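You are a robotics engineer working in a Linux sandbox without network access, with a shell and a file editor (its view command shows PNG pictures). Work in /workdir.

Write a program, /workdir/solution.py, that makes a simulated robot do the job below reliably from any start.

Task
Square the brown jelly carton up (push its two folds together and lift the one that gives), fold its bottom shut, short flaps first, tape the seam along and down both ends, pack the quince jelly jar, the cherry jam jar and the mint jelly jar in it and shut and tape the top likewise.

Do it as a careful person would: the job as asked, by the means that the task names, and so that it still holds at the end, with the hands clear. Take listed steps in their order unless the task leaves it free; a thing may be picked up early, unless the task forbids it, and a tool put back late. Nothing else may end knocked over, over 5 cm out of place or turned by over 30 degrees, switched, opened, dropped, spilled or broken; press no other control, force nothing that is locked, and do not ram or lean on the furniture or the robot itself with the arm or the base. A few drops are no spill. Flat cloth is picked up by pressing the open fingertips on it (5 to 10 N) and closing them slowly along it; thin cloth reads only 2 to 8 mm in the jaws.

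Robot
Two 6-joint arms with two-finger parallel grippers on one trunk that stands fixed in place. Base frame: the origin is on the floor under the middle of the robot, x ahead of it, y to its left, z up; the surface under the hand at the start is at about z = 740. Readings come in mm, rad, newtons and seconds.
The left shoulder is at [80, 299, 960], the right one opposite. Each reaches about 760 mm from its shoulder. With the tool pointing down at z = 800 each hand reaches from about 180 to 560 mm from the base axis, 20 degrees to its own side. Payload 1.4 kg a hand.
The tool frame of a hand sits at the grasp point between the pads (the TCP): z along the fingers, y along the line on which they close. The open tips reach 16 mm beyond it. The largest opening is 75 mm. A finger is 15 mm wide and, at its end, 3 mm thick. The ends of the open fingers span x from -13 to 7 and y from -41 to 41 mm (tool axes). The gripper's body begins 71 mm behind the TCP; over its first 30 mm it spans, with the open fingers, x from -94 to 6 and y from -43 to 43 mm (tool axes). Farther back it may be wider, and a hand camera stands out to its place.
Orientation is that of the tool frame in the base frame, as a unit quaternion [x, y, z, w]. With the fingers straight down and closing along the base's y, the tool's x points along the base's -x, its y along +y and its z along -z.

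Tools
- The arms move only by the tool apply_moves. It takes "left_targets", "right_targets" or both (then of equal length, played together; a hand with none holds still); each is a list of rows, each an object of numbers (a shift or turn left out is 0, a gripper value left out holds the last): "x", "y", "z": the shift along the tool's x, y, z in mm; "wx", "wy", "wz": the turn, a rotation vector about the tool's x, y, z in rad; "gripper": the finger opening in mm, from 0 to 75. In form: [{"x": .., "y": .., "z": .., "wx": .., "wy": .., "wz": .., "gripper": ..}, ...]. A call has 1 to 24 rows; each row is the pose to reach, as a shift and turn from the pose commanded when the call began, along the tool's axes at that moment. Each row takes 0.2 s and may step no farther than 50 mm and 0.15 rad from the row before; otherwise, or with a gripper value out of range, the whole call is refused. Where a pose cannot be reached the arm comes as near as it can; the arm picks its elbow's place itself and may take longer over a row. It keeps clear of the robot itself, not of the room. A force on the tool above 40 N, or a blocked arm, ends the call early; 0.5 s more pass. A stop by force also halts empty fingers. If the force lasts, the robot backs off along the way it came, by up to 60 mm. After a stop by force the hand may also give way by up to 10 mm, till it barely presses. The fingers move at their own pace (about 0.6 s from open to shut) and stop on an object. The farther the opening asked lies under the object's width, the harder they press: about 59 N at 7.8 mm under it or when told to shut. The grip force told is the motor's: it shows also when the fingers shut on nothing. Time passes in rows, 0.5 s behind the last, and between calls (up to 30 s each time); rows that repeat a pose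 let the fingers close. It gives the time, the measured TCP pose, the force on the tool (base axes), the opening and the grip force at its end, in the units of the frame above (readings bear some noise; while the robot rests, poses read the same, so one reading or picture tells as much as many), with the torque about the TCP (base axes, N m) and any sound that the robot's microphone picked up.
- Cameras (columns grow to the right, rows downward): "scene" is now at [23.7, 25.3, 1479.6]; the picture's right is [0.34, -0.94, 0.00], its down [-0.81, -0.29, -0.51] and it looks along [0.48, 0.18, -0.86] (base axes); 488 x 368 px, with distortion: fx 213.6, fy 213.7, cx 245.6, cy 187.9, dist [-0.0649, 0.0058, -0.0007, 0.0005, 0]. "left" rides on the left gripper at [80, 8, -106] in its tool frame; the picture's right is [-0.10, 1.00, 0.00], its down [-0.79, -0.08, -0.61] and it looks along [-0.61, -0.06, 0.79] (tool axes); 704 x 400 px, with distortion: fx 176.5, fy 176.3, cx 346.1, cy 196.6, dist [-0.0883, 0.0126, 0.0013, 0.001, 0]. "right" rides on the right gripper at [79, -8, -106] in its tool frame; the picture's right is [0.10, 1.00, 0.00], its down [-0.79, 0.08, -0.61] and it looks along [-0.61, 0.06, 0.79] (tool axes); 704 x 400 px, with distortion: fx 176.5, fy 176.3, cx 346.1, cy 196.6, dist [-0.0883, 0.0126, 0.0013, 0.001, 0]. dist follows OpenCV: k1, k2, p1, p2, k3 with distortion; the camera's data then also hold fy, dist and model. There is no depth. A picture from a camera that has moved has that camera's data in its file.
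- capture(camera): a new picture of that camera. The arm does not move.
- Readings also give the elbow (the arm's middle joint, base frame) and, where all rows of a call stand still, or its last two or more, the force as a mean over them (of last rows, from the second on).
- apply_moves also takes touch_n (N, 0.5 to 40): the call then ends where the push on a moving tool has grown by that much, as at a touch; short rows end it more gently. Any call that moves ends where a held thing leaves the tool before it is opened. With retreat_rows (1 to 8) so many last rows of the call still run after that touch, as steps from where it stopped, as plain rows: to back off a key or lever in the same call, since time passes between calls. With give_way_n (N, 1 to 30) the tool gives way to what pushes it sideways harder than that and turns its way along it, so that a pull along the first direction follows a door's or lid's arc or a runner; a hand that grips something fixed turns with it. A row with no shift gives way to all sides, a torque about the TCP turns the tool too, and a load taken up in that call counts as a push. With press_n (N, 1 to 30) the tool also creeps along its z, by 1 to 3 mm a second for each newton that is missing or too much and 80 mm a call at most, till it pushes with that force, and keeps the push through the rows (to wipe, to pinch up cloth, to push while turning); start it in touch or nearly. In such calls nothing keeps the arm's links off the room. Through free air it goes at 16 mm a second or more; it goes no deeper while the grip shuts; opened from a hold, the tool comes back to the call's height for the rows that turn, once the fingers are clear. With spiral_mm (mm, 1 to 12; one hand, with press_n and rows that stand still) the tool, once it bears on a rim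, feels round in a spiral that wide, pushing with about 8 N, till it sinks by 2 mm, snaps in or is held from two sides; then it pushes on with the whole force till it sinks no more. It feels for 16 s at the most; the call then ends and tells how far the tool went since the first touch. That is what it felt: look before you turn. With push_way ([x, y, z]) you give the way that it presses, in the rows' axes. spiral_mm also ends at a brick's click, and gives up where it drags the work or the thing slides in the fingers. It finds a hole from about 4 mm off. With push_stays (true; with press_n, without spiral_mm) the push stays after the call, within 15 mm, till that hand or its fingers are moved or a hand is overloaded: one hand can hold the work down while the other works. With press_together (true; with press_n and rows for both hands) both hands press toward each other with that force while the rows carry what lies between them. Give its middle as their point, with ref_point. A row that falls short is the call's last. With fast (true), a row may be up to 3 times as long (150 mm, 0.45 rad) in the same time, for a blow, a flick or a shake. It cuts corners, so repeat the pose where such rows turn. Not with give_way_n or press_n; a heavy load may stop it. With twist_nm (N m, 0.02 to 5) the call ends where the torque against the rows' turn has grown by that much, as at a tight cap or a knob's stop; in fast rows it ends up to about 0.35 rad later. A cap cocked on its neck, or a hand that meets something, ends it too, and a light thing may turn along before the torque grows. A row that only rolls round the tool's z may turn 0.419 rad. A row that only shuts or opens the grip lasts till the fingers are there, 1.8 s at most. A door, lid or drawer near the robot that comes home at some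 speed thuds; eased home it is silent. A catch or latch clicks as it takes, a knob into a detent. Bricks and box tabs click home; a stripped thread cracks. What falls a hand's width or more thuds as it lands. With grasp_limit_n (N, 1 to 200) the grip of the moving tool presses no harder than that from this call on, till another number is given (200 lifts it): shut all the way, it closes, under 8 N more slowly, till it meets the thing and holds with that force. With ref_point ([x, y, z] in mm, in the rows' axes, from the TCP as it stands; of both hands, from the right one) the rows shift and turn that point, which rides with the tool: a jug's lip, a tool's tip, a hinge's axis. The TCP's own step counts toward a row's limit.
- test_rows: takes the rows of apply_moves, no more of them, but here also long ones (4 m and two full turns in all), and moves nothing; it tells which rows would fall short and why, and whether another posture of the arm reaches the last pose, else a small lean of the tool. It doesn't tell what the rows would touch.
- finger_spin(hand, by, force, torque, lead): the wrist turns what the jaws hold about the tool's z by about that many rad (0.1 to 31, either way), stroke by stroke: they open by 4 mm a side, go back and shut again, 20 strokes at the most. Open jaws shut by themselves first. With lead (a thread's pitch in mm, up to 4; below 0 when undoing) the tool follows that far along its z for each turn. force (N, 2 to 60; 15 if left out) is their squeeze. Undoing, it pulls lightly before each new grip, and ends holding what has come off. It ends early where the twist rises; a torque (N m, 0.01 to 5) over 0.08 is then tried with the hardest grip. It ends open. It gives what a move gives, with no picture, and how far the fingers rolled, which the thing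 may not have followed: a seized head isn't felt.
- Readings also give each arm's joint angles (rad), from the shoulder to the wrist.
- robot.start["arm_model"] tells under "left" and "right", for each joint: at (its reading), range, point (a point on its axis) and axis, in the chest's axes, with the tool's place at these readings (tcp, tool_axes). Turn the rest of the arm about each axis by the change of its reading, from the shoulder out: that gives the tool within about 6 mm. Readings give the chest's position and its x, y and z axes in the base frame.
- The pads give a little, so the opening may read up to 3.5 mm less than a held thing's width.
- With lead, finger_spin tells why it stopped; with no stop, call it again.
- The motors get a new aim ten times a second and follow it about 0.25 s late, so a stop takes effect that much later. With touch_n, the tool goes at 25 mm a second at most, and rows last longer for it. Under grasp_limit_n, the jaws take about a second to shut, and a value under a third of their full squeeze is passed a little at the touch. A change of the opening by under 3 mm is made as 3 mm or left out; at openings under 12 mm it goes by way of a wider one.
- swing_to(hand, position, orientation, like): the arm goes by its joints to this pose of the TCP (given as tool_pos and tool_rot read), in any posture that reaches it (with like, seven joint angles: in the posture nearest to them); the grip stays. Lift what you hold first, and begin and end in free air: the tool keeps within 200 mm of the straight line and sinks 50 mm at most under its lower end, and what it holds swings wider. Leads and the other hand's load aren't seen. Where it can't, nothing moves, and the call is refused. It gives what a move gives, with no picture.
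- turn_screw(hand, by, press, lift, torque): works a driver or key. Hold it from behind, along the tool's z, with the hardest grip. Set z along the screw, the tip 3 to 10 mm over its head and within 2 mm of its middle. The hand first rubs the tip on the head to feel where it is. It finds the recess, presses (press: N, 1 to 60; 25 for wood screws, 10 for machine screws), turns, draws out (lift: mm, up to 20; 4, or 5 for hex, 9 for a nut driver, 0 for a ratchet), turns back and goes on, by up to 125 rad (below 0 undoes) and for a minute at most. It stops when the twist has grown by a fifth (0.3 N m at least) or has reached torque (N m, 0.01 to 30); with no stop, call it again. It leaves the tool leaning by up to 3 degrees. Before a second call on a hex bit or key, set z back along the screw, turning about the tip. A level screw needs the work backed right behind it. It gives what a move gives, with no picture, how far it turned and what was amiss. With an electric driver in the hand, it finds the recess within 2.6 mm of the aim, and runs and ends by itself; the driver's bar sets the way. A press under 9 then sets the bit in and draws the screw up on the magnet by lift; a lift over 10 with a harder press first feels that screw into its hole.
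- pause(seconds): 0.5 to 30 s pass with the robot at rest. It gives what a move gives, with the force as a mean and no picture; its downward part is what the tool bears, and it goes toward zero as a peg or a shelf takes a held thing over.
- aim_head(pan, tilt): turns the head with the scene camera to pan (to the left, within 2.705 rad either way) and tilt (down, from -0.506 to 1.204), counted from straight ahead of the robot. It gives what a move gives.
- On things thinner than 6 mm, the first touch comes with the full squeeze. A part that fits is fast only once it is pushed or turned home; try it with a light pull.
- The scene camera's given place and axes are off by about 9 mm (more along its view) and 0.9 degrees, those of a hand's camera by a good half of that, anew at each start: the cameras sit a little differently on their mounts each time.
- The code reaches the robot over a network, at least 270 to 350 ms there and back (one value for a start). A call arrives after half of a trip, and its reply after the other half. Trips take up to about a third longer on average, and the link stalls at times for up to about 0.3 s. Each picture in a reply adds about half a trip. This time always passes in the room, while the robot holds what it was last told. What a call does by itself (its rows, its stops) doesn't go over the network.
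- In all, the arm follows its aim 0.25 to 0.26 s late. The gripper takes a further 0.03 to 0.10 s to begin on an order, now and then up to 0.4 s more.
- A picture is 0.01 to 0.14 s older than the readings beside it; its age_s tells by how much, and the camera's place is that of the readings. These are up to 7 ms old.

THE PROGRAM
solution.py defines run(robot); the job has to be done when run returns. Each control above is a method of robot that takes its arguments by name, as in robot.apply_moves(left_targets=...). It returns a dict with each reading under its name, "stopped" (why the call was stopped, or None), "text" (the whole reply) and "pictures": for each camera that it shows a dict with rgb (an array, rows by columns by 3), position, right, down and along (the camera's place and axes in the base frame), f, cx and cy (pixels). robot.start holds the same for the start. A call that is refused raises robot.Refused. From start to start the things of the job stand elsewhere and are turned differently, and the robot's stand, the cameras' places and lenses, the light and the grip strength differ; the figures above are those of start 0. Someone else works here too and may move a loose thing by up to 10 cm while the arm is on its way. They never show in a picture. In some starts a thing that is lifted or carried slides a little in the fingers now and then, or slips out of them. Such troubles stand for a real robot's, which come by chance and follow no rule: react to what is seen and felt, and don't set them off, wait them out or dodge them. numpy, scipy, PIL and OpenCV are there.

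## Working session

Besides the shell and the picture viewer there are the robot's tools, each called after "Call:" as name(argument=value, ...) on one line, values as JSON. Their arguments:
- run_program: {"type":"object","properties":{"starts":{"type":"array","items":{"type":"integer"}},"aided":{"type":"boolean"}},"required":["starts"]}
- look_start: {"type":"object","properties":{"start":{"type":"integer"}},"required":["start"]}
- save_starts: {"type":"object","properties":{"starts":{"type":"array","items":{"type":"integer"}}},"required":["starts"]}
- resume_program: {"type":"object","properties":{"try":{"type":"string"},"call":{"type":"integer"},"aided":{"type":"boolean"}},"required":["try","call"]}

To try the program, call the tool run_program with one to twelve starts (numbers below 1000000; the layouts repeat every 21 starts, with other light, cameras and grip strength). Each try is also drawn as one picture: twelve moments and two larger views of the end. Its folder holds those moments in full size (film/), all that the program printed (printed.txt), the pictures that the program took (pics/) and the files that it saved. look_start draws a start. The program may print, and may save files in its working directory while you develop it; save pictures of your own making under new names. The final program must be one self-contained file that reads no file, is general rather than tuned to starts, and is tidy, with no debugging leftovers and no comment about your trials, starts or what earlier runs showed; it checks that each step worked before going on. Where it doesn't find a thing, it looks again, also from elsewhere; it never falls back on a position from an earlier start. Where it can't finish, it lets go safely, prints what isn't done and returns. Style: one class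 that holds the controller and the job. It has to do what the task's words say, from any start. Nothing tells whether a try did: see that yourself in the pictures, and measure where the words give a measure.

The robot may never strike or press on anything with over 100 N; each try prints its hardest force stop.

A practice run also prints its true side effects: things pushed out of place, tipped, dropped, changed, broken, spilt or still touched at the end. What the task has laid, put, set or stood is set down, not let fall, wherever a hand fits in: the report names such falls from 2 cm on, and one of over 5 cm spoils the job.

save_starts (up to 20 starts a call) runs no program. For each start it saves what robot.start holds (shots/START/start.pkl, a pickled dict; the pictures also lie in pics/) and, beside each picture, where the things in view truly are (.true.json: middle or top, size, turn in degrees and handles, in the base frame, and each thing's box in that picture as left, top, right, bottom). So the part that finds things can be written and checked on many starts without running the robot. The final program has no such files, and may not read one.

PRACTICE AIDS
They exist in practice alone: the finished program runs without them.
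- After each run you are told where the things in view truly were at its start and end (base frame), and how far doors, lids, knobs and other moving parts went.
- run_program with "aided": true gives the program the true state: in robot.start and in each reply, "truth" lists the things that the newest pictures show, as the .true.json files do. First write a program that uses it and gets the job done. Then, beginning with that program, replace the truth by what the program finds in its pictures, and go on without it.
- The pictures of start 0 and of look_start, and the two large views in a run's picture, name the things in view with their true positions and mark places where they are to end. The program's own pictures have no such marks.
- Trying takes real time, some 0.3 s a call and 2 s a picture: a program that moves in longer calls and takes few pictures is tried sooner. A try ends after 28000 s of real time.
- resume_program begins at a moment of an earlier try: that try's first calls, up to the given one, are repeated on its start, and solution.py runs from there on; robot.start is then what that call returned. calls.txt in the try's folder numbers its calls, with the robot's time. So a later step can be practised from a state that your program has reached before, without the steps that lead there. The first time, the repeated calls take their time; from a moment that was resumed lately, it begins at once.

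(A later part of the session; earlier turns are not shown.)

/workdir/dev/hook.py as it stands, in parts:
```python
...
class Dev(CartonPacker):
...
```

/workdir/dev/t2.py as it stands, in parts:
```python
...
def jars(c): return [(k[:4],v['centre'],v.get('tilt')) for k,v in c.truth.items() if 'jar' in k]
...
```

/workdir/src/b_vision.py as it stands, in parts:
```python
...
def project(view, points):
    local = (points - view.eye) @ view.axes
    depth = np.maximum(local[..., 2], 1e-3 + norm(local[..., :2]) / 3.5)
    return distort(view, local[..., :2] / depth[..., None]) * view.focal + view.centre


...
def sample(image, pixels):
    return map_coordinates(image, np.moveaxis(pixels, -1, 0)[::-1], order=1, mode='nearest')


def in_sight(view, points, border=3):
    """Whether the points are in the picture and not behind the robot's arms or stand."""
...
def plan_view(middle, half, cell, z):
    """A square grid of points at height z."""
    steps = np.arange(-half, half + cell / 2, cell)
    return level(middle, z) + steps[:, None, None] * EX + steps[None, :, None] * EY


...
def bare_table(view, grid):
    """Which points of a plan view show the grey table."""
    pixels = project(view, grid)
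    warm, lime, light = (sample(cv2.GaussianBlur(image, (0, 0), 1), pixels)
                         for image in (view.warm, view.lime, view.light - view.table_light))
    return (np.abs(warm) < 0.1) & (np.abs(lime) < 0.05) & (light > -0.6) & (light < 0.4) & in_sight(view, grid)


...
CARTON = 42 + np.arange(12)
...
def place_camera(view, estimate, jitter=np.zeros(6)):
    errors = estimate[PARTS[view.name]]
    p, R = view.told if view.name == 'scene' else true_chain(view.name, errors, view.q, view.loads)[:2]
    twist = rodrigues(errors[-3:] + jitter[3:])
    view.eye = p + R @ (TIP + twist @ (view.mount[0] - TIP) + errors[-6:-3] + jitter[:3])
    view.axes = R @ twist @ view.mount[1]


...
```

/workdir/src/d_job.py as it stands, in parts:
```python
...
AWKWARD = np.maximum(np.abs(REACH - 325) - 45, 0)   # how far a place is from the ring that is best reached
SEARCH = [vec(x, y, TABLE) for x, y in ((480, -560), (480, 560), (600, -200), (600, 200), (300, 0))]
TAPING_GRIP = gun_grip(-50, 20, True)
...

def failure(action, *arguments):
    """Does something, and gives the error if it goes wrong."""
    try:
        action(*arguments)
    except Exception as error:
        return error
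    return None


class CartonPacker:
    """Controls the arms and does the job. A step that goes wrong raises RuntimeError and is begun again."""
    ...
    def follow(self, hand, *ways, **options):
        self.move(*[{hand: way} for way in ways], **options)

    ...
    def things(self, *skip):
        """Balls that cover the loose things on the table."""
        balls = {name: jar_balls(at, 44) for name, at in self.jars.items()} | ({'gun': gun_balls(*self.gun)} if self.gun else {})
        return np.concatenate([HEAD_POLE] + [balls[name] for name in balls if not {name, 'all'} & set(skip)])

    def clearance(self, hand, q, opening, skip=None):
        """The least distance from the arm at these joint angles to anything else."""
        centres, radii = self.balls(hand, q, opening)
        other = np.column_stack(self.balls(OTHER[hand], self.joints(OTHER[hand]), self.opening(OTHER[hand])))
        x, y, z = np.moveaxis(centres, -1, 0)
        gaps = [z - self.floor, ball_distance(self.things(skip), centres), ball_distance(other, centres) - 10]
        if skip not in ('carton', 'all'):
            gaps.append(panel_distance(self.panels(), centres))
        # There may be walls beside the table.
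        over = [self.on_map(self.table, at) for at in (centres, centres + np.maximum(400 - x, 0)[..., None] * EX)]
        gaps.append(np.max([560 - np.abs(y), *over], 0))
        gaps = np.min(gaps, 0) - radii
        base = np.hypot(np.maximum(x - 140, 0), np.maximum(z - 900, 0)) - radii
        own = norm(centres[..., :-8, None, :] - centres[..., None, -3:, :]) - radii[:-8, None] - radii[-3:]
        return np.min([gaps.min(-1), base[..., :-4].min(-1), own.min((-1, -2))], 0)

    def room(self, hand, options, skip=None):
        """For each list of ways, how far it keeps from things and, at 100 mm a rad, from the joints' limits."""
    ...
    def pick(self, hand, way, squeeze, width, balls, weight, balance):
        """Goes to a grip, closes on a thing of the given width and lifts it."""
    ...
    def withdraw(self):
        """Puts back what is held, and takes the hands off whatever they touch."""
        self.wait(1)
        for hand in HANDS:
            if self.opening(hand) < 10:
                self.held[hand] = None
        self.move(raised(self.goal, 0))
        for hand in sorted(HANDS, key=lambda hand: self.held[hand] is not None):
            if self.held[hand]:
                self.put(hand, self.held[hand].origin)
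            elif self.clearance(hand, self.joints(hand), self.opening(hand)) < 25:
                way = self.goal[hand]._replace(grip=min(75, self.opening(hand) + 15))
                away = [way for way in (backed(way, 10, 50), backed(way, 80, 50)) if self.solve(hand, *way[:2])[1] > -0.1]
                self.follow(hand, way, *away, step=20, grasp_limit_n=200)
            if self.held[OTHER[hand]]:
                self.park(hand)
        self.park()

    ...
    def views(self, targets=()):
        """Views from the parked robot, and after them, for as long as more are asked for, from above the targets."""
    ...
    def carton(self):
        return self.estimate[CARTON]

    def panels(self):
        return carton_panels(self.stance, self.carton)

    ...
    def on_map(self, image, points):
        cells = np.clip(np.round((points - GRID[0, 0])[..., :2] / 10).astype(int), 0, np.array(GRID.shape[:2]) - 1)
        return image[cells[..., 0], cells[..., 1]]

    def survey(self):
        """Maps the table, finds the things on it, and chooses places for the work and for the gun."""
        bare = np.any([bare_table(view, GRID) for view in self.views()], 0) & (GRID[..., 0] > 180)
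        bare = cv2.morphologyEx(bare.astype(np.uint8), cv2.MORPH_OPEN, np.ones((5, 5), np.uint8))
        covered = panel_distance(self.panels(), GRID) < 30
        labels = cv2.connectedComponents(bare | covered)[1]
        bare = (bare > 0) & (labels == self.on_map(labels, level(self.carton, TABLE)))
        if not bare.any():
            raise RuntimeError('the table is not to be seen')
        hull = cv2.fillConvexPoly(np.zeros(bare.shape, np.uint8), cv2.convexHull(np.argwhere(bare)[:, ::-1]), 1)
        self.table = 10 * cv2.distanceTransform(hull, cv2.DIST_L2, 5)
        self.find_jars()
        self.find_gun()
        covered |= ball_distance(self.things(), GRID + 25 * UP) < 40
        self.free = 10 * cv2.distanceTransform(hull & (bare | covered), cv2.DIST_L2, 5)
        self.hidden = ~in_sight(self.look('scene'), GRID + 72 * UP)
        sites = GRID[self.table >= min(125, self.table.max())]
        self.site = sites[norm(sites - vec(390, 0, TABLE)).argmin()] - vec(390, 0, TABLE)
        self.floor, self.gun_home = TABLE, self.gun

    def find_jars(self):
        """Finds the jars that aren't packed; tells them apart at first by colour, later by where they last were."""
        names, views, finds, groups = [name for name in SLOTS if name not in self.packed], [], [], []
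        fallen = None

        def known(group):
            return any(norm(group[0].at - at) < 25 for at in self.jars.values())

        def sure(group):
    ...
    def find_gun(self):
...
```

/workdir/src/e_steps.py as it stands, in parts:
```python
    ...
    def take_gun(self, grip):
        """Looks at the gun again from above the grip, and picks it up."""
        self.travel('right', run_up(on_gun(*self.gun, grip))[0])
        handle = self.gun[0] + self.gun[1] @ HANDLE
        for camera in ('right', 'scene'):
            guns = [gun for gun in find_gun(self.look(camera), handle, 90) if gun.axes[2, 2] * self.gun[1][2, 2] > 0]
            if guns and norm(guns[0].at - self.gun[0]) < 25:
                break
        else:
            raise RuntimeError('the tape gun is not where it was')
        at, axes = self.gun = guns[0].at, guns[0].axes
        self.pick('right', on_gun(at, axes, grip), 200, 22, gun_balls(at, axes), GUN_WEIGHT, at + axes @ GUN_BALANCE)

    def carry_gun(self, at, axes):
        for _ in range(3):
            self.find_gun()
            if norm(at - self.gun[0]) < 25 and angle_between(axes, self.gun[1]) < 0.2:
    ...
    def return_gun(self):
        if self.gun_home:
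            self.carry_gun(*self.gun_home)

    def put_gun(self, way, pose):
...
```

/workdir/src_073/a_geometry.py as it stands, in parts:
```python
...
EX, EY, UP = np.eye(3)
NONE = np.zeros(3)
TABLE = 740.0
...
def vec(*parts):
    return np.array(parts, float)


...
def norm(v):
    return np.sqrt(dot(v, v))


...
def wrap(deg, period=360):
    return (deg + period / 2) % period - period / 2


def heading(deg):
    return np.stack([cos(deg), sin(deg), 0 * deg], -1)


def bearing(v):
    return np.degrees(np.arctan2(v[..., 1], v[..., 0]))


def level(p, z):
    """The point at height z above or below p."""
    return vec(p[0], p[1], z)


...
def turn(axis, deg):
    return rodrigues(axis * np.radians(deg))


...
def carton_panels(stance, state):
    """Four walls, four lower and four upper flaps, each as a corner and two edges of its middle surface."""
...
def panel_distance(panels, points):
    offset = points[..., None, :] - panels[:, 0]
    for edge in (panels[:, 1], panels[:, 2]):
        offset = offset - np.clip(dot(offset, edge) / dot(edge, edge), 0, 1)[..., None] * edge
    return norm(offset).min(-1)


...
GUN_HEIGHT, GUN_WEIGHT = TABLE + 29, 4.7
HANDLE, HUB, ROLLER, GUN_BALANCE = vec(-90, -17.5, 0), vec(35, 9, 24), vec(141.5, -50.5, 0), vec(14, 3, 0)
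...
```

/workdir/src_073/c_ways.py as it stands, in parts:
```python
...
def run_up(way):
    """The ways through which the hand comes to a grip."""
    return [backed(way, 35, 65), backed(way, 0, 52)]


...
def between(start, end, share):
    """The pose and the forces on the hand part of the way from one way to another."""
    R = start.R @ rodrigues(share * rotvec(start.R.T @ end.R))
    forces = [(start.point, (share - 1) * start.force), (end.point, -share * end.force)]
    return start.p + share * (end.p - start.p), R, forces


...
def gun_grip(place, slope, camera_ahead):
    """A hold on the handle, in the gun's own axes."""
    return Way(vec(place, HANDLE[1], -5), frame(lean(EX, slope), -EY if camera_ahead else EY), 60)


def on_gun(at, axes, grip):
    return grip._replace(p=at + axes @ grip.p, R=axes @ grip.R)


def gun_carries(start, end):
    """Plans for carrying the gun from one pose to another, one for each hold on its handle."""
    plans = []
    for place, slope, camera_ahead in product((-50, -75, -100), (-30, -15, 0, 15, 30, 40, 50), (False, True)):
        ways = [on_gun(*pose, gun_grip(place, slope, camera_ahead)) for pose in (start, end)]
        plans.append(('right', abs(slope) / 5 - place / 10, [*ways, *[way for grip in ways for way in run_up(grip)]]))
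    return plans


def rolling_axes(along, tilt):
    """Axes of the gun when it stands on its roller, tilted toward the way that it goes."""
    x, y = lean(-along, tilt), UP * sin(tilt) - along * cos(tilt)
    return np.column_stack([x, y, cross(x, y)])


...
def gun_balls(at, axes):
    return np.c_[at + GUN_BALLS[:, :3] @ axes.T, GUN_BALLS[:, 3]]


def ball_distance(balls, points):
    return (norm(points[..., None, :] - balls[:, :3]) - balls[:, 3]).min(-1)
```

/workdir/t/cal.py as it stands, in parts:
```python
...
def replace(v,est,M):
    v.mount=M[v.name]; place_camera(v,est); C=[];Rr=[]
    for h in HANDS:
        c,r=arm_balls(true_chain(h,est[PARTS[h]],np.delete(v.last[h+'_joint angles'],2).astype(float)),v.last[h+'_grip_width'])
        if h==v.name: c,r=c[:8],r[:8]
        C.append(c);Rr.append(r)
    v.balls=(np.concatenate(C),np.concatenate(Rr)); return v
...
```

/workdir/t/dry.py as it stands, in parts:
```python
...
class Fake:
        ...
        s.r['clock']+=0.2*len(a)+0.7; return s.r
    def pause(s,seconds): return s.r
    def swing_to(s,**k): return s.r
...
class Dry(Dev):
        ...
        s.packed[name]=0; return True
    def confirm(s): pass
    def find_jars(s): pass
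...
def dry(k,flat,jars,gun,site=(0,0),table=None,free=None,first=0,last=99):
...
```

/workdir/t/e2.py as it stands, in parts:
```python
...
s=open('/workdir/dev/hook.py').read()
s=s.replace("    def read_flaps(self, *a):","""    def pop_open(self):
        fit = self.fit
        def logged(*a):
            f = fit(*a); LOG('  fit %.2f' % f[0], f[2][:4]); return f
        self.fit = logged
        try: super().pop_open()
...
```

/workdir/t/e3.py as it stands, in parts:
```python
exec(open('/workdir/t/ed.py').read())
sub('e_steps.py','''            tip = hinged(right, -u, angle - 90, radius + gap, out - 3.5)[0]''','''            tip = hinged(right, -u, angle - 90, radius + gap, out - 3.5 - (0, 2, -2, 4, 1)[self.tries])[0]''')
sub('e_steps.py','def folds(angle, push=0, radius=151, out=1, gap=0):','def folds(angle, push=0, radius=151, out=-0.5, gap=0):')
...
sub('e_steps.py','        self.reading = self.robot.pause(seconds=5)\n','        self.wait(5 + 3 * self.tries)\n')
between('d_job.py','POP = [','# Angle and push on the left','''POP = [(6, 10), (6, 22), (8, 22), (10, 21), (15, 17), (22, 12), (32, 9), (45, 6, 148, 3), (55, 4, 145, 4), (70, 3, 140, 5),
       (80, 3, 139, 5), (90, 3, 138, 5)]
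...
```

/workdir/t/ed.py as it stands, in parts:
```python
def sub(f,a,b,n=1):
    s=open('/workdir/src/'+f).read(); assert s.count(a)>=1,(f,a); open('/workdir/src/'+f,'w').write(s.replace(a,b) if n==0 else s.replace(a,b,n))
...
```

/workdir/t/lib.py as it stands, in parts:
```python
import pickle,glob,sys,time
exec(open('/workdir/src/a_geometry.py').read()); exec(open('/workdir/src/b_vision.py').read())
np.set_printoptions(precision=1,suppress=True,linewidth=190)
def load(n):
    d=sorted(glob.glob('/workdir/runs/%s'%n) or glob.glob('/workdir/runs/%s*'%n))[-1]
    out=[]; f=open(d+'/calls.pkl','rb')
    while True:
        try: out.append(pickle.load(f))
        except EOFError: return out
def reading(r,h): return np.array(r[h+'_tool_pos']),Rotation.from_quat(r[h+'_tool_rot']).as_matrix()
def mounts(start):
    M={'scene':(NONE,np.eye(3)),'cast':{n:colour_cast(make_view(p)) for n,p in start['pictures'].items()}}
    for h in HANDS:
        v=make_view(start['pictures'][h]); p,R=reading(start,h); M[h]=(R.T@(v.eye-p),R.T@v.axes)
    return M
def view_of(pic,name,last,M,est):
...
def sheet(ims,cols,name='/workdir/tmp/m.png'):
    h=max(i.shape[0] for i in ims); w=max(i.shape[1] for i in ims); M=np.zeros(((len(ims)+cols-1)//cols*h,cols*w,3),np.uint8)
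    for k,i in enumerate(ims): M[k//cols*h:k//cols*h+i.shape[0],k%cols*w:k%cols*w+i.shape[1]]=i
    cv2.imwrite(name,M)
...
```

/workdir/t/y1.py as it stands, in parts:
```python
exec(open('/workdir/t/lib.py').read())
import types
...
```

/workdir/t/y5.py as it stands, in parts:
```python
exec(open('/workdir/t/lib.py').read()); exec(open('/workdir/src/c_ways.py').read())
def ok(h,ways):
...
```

```bash
cd /workdir && cat > tmp/e.py <<'E'
exec(open('/workdir/t/ed.py').read())
sub('d_job.py','np.maximum(x - 140, 0)','np.maximum(x - 170, 0)')
sub('d_job.py','''                self.follow(hand, way, *away, step=20, grasp_limit_n=200)
''','''                failure(self.follow, hand, way, *away, step=20, grasp_limit_n=200)
''')
sub('d_job.py','def failure(action, *arguments):','def failure(action, *arguments, **options):')
sub('d_job.py','        action(*arguments)','        action(*arguments, **options)')
E
python3 tmp/e.py; sed -n 60,100p t/dry.py; cat t/dryall.py
```

```text
def dry(k,flat,jars,gun,site=(0,0),table=None,free=None,first=0,last=99):
    F=Fake(k); J=F.job=Dry(F)
    J.estimate[CARTON]=np.r_[flat,2,np.zeros(8)]; J.jars={n:level(p,JAR_TOP) for n,p in jars.items()}; J.gun=J.gun_home=(level(gun,GUN_HEIGHT),lying_axes(gun[2]))
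    J.site=vec(*site,0); J.hidden=np.zeros(GRID.shape[:2],bool); J.floor=TABLE
    x,y,_=np.moveaxis(GRID,-1,0); J.table=np.clip(np.min([x-180,950-x,700-abs(y-min(0,gun[1]+400))],0),0,None) if table is None else table; J.free=J.table if free is None else free
    globals()['find_jars']=lambda v,m,h:[SimpleNamespace(at=a,score=1) for a in J.jars.values()]
    globals()['find_gun']=lambda v,m,h:[SimpleNamespace(at=J.gun[0],axes=J.gun[1])]
    globals()['taped']=lambda *a:1
    J.work(first,last); return J
if __name__=='__main__':
    J=dry(6,(460,-47,-104),dict(quince=(517,249),cherry=(635,-6),mint=(336,-267)),(539,-406,10))
    print(J.reading['clock']); pickle.dump(LOW,open('low.pkl','wb'))
import sys; ks=[int(a) for a in sys.argv[1:]]
__name__='x'; exec(open('/workdir/t/dry.py').read())
QUIET=True
import io
for k in ks:
    T={}
    for cam in ('scene','left','right'):
        for t in json.load(open('/workdir/shots/%d/pics/000_%s.true.json'%(k,cam)))['things']: T[t['name']]=t
    t=T['brown jelly carton inside']; flat=np.r_[(np.array(t['top'])+turn(UP,t['yaw'])@[75,44,0])[:2],t['yaw']]
    jars={n:[T[x]['centre'][:2] for x in T if x.startswith(n)] for n in SLOTS}
    g=T.get('blue tape gun') or dict(centre={1:(589,-556),3:(539,-606),9:(539,-706),8:(539,-506)}.get(k,(539,-306-100*(k%5))),yaw=10)
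    if not g or not all(jars.values()): print(k,'missing',jars,g); continue
    jars={n:v[0] for n,v in jars.items()}
    print('#### %d'%k,flat,jars,g['centre'],g['yaw'])
    LOGF=io.StringIO()
    J=dry(k,flat,jars,(*g['centre'][:2],g['yaw']))
    open('/workdir/tmp/dry%d.txt'%k,'w').write(LOGF.getvalue())
    print('\n'.join(l[:200] for l in LOGF.getvalue().split('\n') if 'TROUBLE' in l or 'LIMIT' in l or 'release' in l and 'width 52' in l and float(l.split()[5].strip('[]'))<800) if 0 else '\n'.join(l[:200] for l in LOGF.getvalue().split('\n') if 'TROUBLE' in l or 'LIMIT' in l), 'time',round(J.reading['clock']),flush=True)
```

```bash
cd /workdir && cat > t/m1.py <<'E'
exec(open('/workdir/t/y1.py').read().split("if __name__")[0])
ims=[]
GRID = plan_view(vec(500, 0), 1000, 10, TABLE)[50:170]
for run in sys.argv[1:]:
    D=load(run); M=mounts(D[0][2]); st,n=pickle.load(open('runs/'+run+'/state_03.pkl','rb'))
    m=[i for i in range(50,n+1) if D[i][0]=='capture' and D[i][1]['camera']=='scene'][-1]; last=[D[i][2] for i in range(m) if 'left_tool_pos' in D[i][2]][-1]
    v=view_of(D[m][2]['pictures']['scene'],'scene',last,M,st['estimate'])
    g=plan_view(vec(500,0),1000,2.5,TABLE)[200:677]; px=project(v,g)
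    im=np.stack([sample(v.rgb[...,j].astype(np.float32),px) for j in (2,1,0)],-1).astype(np.uint8)
    for a,col in ((st['table']>0,(0,0,255)),(st['free']>50,(0,255,0))):
        cs=cv2.findContours(a.astype(np.uint8),cv2.RETR_LIST,cv2.CHAIN_APPROX_NONE)[0]; cv2.drawContours(im,[c*4 for c in cs],-1,col,1)
    for x in range(0,1200,200):
        for y in range(-800,801,200): cv2.circle(im,(int((y+1000)/2.5),int(x/2.5)),2,(255,255,0) if y else (255,0,255),-1)
    ims.append(im[::-1,::-1])
sheet(ims,2)
E
python3 t/m1.py 077_start11 077_start2
```

```text
(no output)
```

View /workdir/tmp/m.png

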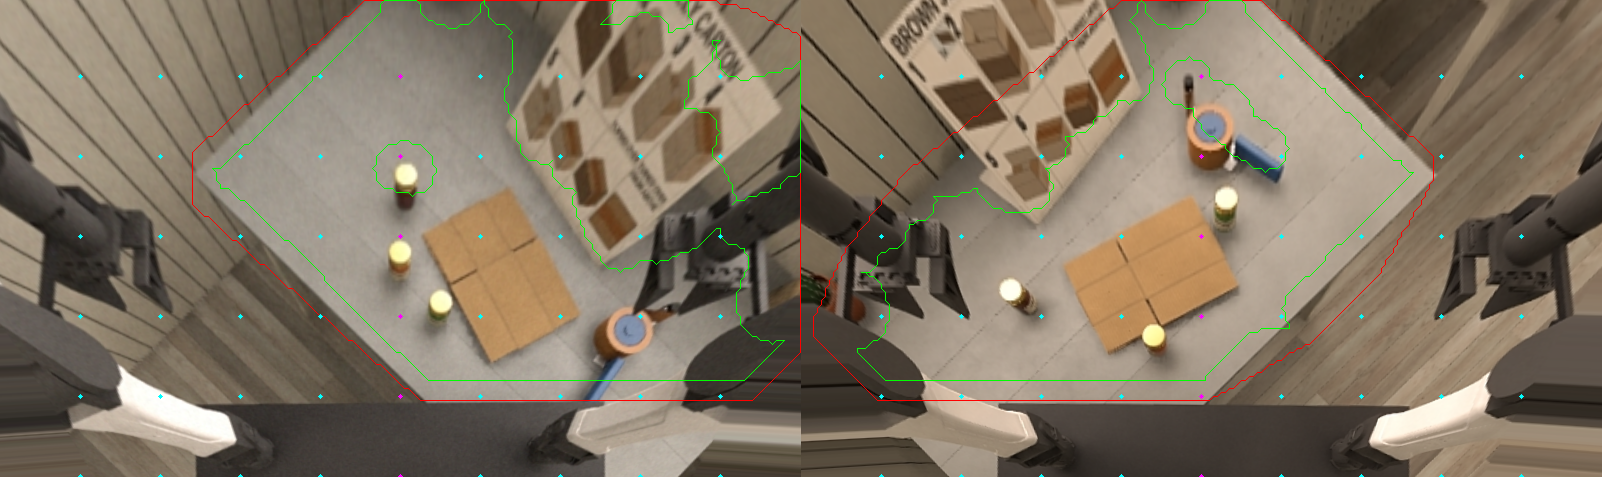

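```bash
cd /workdir && cat > t/m2.py <<'E'
exec(open('/workdir/t/y1.py').read().split("if __name__")[0])
ims=[]
GRID = plan_view(vec(500, 0), 1000, 10, TABLE)[50:170]
for run in sys.argv[1:]:
    D=load(run); M=mounts(D[0][2]); st,n=pickle.load(open('runs/'+run+'/state_02.pkl','rb')); M.update(st['mounts']); V={}
    for m in range(n+7):
        name,kw,r=D[m]
        if 'left_tool_pos' in r: last=r
        if name=='capture' and m>=n-3 and (kw['camera'] not in V or m<=n):
            v=view_of(r['pictures'][kw['camera']],kw['camera'],last,M,st['estimate']); V[v.name]=v
            if v.name!='scene': v.q=np.delete(last[v.name+'_joint angles'],2); place_camera(v,st['estimate'])
    B=[bare_table(V[c],GRID)&(GRID[...,0]>180) for c in('left','scene','right')]
    bare=cv2.morphologyEx(np.any(B,0).astype(np.uint8), cv2.MORPH_OPEN, np.ones((5, 5), np.uint8))
    c=st['estimate'][CARTON]; covered = panel_distance(carton_panels('lying',c), GRID) < 30
    labels = cv2.connectedComponents(bare | covered)[1]; bare=(bare>0)&(labels==labels[int(c[0]/10),int(c[1]/10+100)])
    im=cv2.resize((np.dstack(B)*(90+165*bare[...,None])).astype(np.uint8),None,fx=3,fy=3,interpolation=cv2.INTER_NEAREST)
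    normals = heading(np.arange(0, 360, 5))
    for q,col in((99,(0,128,255)),):
        t=(np.percentile(GRID[bare] @ normals.T, q, axis=0)-GRID@normals.T).min(-1)
        cv2.drawContours(im,[k*3 for k in cv2.findContours((t>0).astype(np.uint8),cv2.RETR_LIST,cv2.CHAIN_APPROX_NONE)[0]],-1,col,2)
    ims.append(im[::-1,::-1])
sheet(ims,3)
E
python3 t/m2.py 077_start11 077_start2 077_start45 073_start21 073_start29 073_start36
```

```text
(no output)
```

View /workdir/tmp/m.png

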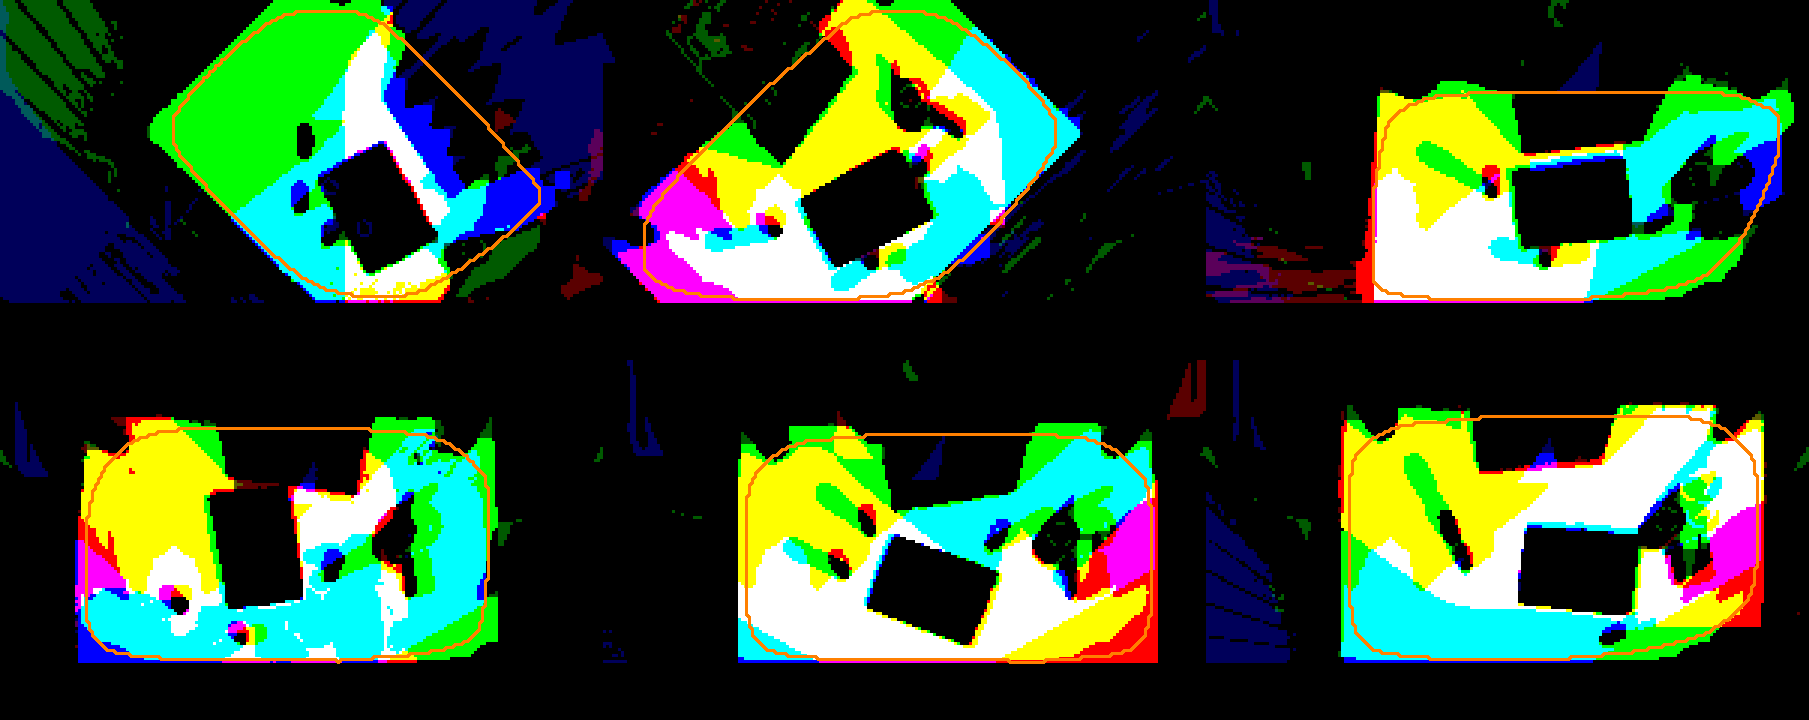

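```bash
cd /workdir && cat > tmp/e.py <<'E'
exec(open('/workdir/t/ed.py').read())
between('d_job.py','    def survey(self):','    def find_jars(self):','''    def survey(self):
        """Maps the table, finds the things on it, and chooses the place for the work."""
        self.find_gun()
        scene, *others = self.views()
        self.hidden = ~in_sight(scene, GRID + 72 * UP)
        bare = np.any([bare_table(view, GRID) for view in (scene, *others)], 0)
        surely = np.where(in_sight(scene, GRID), bare_table(scene, GRID), bare).astype(np.uint8)
        covered = (panel_distance(self.panels(), GRID) < 30) | (ball_distance(self.things(), GRID + 25 * UP) < 40)
        labels = cv2.connectedComponents(cv2.morphologyEx(surely, cv2.MORPH_OPEN, np.ones((5, 5), np.uint8)) | covered)[1]
        cells = np.argwhere(surely & (labels == self.on_map(labels, level(self.carton, TABLE))))
        if len(cells) < 1000:
            raise RuntimeError('the table is not to be seen')
        hull = cv2.fillConvexPoly(np.zeros_like(surely), cv2.convexHull(cells[:, ::-1]), 1)
        self.table = 10 * cv2.distanceTransform(hull, cv2.DIST_L2, 5)
        self.find_jars()
        covered |= ball_distance(self.things(), GRID + 25 * UP) < 60
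        self.free = 10 * cv2.distanceTransform(hull & (bare | covered), cv2.DIST_L2, 5)
        shifts = plan_view(NONE, 80, 10, 0).reshape(-1, 3)
        overhang = np.maximum(30 - self.on_map(self.table, shifts[:, None] + FOOTPRINT), 0).sum(1)
        self.site = shifts[np.argmin(3 * overhang + norm(shifts))]
        self.floor, self.gun_home = TABLE, self.gun

''')
sub('d_job.py','''SEARCH = [''','''FOOTPRINT = vec((420, 210, 0), (420, -240, 0), (255, 77, 0), (255, -77, 0))  # of the work, which has to be on the table
SEARCH = [''')
sub('b_vision.py','''    return (np.abs(warm) < 0.1) & (np.abs(lime) < 0.05) & (light > -0.6) & (light < 0.4) & in_sight(view, grid)''','''    grey = (np.abs(warm) < 0.1) & (np.abs(lime) < 0.05) & (light > -0.6) & (light < 0.4)
    return grey & in_sight(view, grid) & (grid[..., 0] > 180)''')
between('c_ways.py','def gun_carries(','def rolling_axes','''def gun_carries(start, end):
    """Plans for carrying the gun from one pose to another, one for each hold on its handle."""
    plans = []
    for place, slope, camera_ahead, skew in product((-50, -75, -100, -125), (-30, -15, 0, 15, 30, 38, 45), (0, 1), (0, -28, 28)):
        grip = gun_grip(place, slope, camera_ahead)
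        ways = [on_gun(*start, grip._replace(R=turn(UP, skew) @ grip.R)), on_gun(*end, grip)]
        plans.append(('right', abs(slope) / 5 - place / 10 + 2 * abs(skew), [*ways, *run_up(ways[0]), *run_up(ways[1])]))
    return plans


''')
sub('e_steps.py','''        at, axes = self.gun = guns[0].at, guns[0].axes
        self.pick('right', on_gun(at, axes, grip), 200, 22, gun_balls(at, axes), GUN_WEIGHT, at + axes @ GUN_BALANCE)
''','''        self.gun = guns[0].at, guns[0].axes
        way = on_gun(*self.gun, grip)
        axes = turn(UP, wrap(bearing(grip.R[:, 1]) - 90, 180)) @ self.gun[1]    # skew jaws turn the gun as they close
        at = way.p - axes @ grip.p
        self.pick('right', way, 200, 22, gun_balls(at, axes), GUN_WEIGHT, at + axes @ GUN_BALANCE)
''')
sub('e_steps.py','''        if self.gun_home:
            self.carry_gun(*self.gun_home)
''','''        """Lays the gun where it was; turned a little, if the hand doesn't reach that far otherwise."""
        if self.gun_home:
            poses = [(self.gun_home[0], turn(UP, by) @ self.gun_home[1]) for by in (0, -10, 10, -19, 19)]
            rooms = [self.room('right', [ways for _, _, ways in gun_carries(self.gun, pose)], 'all').max() for pose in poses]
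            self.carry_gun(*poses[np.argmax(np.minimum(rooms, 15))])
''')
E
python3 tmp/e.py; cat > t/dry2.py <<'E'
__name__='x'; exec(open('/workdir/t/dry.py').read())
QUIET=True
import io
class Replay(Dry):
    """survey from recorded pictures"""
def setup(run):
    exec(open('/workdir/t/y1.py').read().split("if __name__")[0].replace("exec(open('/workdir/t/lib.py').read())",open('/workdir/t/lib.py').read().replace("exec(open('/workdir/src/a_geometry.py').read()); exec(open('/workdir/src/b_vision.py').read())","")),globals())
    D=load(run); M=mounts(D[0][2]); st,n=pickle.load(open('/workdir/runs/'+run+'/state_02.pkl','rb')); M.update(st['mounts']); V={}
    for m in range(n+7):
        name,kw,r=D[m]
        if 'left_tool_pos' in r: last=r
        if name=='capture' and m>=n-3 and (kw['camera'] not in V or m<=n):
            v=view_of(r['pictures'][kw['camera']],kw['camera'],last,M,st['estimate']); V[v.name]=v
            if v.name!='scene': v.q=np.delete(last[v.name+'_joint angles'],2); place_camera(v,st['estimate'])
    s3=pickle.load(open('/workdir/runs/'+run+'/state_03.pkl','rb'))[0]
    J=CartonPacker.__new__(CartonPacker); J.__dict__.update(s3); J.views=lambda t=():[V[c] for c in('scene','left','right')]; J.find_gun=lambda:0; jars=J.jars; J.jars={}; J.find_jars=lambda:J.jars.update(jars)
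    J.survey(); return J
ims=[]
for run in sys.argv[2:]:
    S=setup(run); print('####',run,'site',S.site)
    ims.append(cv2.resize(np.dstack([np.minimum(S.table, 255), 255*(S.free>50), 255 * (S.table > 0)]).astype(np.uint8)[::-1, ::-1],None,fx=2,fy=2,interpolation=0))
    if sys.argv[1]=='1':
        LOGF=io.StringIO(); Dev.work=CartonPacker.work; Dry.steps=CartonPacker.steps
        def work(s,a,b): s.worst=(9,); s.index=-1; CartonPacker.work(s)
        Dry.work=work
        J=dry(6,S.carton[:3],S.jars,(*S.gun[0][:2],bearing(S.gun[1][:,0])),S.site[:2],S.table,S.free)
        open('/workdir/tmp/dry_%s.txt'%run,'w').write(LOGF.getvalue())
        print('\n'.join(l[:200] for l in LOGF.getvalue().split('\n') if 'TROUBLE' in l or 'LIMIT' in l or 'pick' in l or 'release' in l), 'time',round(J.reading['clock']),flush=True)
sheet(ims,4)
E
sed -i 's/    def pause(s,seconds): return s.r/    def pause(s,seconds): return s.r/; s/    def confirm(s): pass/    def confirm(s): pass\n    def orient(s): pass/' t/dry.py; python3 t/dry2.py 0 077_start11 077_start2 077_start45 073_start21 073_start29 073_start36 073_start54 073_start40
```

```text
#### 077_start11 site [ 40. -40.   0.]
#### 077_start2 site [ 0. 20.  0.]
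#### 077_start45 site [0. 0. 0.]
#### 073_start21 site [0. 0. 0.]
#### 073_start29 site [0. 0. 0.]
#### 073_start36 site [0. 0. 0.]
#### 073_start54 site [0. 0. 0.]
#### 073_start40 site [0. 0. 0.]
```

View /workdir/tmp/m.png

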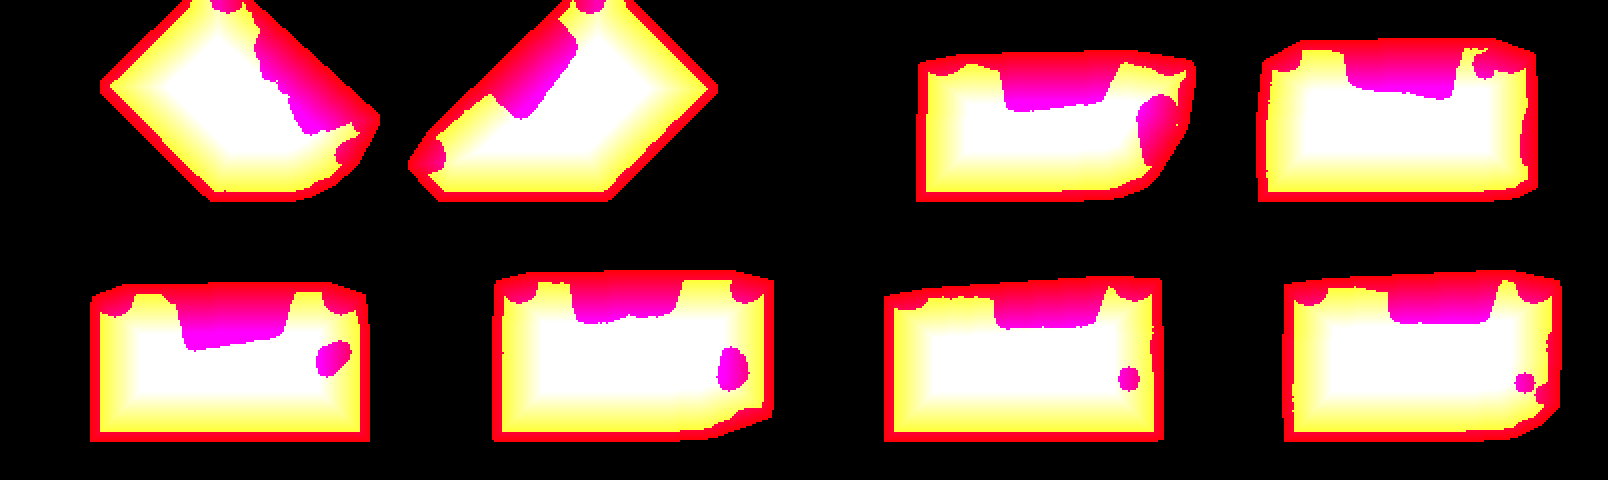

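```bash
cd /workdir && ls && wc -l src/*.py && cat build.sh && cat t/dry2.py && cat t/dryall.py
```

```text
__pycache__
build.sh
dev
lg.sh
mk.sh
pics
runs
shots
solution.py
src
src_068
src_072
src_073
start0
t
tmp
tools_mont.py
v.py
   286 src/a_geometry.py
   439 src/b_vision.py
   101 src/c_ways.py
   533 src/d_job.py
   678 src/e_steps.py
  2037 total
#!/bin/bash
# build.sh final | build.sh dev "LAST=5; RESUME=('063_start6',3); VERBOSE=(6,)"
cd /workdir; cat src/a_geometry.py src/b_vision.py src/c_ways.py src/d_job.py src/e_steps.py > solution.py
if [ "$1" = dev ]; then cat dev/hook.py >> solution.py; echo "LAST=99; RESUME=None; VERBOSE=(); $2" >> solution.py; fi
python3 -m py_compile solution.py; wc -l solution.py
__name__='x'; exec(open('/workdir/t/dry.py').read())
QUIET=True
import io
class Replay(Dry):
    """survey from recorded pictures"""
def setup(run):
    exec(open('/workdir/t/y1.py').read().split("if __name__")[0].replace("exec(open('/workdir/t/lib.py').read())",open('/workdir/t/lib.py').read().replace("exec(open('/workdir/src/a_geometry.py').read()); exec(open('/workdir/src/b_vision.py').read())","")),globals())
    D=load(run); M=mounts(D[0][2]); st,n=pickle.load(open('/workdir/runs/'+run+'/state_02.pkl','rb')); M.update(st['mounts']); V={}
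    for m in range(n+7):
        name,kw,r=D[m]
        if 'left_tool_pos' in r: last=r
        if name=='capture' and m>=n-3 and (kw['camera'] not in V or m<=n):
            v=view_of(r['pictures'][kw['camera']],kw['camera'],last,M,st['estimate']); V[v.name]=v
            if v.name!='scene': v.q=np.delete(last[v.name+'_joint angles'],2); place_camera(v,st['estimate'])
    s3=pickle.load(open('/workdir/runs/'+run+'/state_03.pkl','rb'))[0]
    J=CartonPacker.__new__(CartonPacker); J.__dict__.update(s3); J.views=lambda t=():[V[c] for c in('scene','left','right')]; J.find_gun=lambda:0; jars=J.jars; J.jars={}; J.find_jars=lambda:J.jars.update(jars)
    J.survey(); return J
ims=[]
for run in sys.argv[2:]:
    S=setup(run); print('####',run,'site',S.site)
    ims.append(cv2.resize(np.dstack([np.minimum(S.table, 255), 255*(S.free>50), 255 * (S.table > 0)]).astype(np.uint8)[::-1, ::-1],None,fx=2,fy=2,interpolation=0))
    if sys.argv[1]=='1':
        LOGF=io.StringIO(); Dev.work=CartonPacker.work; Dry.steps=CartonPacker.steps
        def work(s,a,b): s.worst=(9,); s.index=-1; CartonPacker.work(s)
        Dry.work=work
        J=dry(6,S.carton[:3],S.jars,(*S.gun[0][:2],bearing(S.gun[1][:,0])),S.site[:2],S.table,S.free)
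        open('/workdir/tmp/dry_%s.txt'%run,'w').write(LOGF.getvalue())
        print('\n'.join(l[:200] for l in LOGF.getvalue().split('\n') if 'TROUBLE' in l or 'LIMIT' in l or 'pick' in l or 'release' in l), 'time',round(J.reading['clock']),flush=True)
sheet(ims,4)
import sys; ks=[int(a) for a in sys.argv[1:]]
__name__='x'; exec(open('/workdir/t/dry.py').read())
QUIET=True
import io
for k in ks:
    T={}
    for cam in ('scene','left','right'):
        for t in json.load(open('/workdir/shots/%d/pics/000_%s.true.json'%(k,cam)))['things']: T[t['name']]=t
    t=T['brown jelly carton inside']; flat=np.r_[(np.array(t['top'])+turn(UP,t['yaw'])@[75,44,0])[:2],t['yaw']]
    jars={n:[T[x]['centre'][:2] for x in T if x.startswith(n)] for n in SLOTS}
    g=T.get('blue tape gun') or dict(centre={1:(589,-556),3:(539,-606),9:(539,-706),8:(539,-506)}.get(k,(539,-306-100*(k%5))),yaw=10)
    if not g or not all(jars.values()): print(k,'missing',jars,g); continue
    jars={n:v[0] for n,v in jars.items()}
    print('#### %d'%k,flat,jars,g['centre'],g['yaw'])
    LOGF=io.StringIO()
    J=dry(k,flat,jars,(*g['centre'][:2],g['yaw']))
    open('/workdir/tmp/dry%d.txt'%k,'w').write(LOGF.getvalue())
    print('\n'.join(l[:200] for l in LOGF.getvalue().split('\n') if 'TROUBLE' in l or 'LIMIT' in l or 'release' in l and 'width 52' in l and float(l.split()[5].strip('[]'))<800) if 0 else '\n'.join(l[:200] for l in LOGF.getvalue().split('\n') if 'TROUBLE' in l or 'LIMIT' in l), 'time',round(J.reading['clock']),flush=True)
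```

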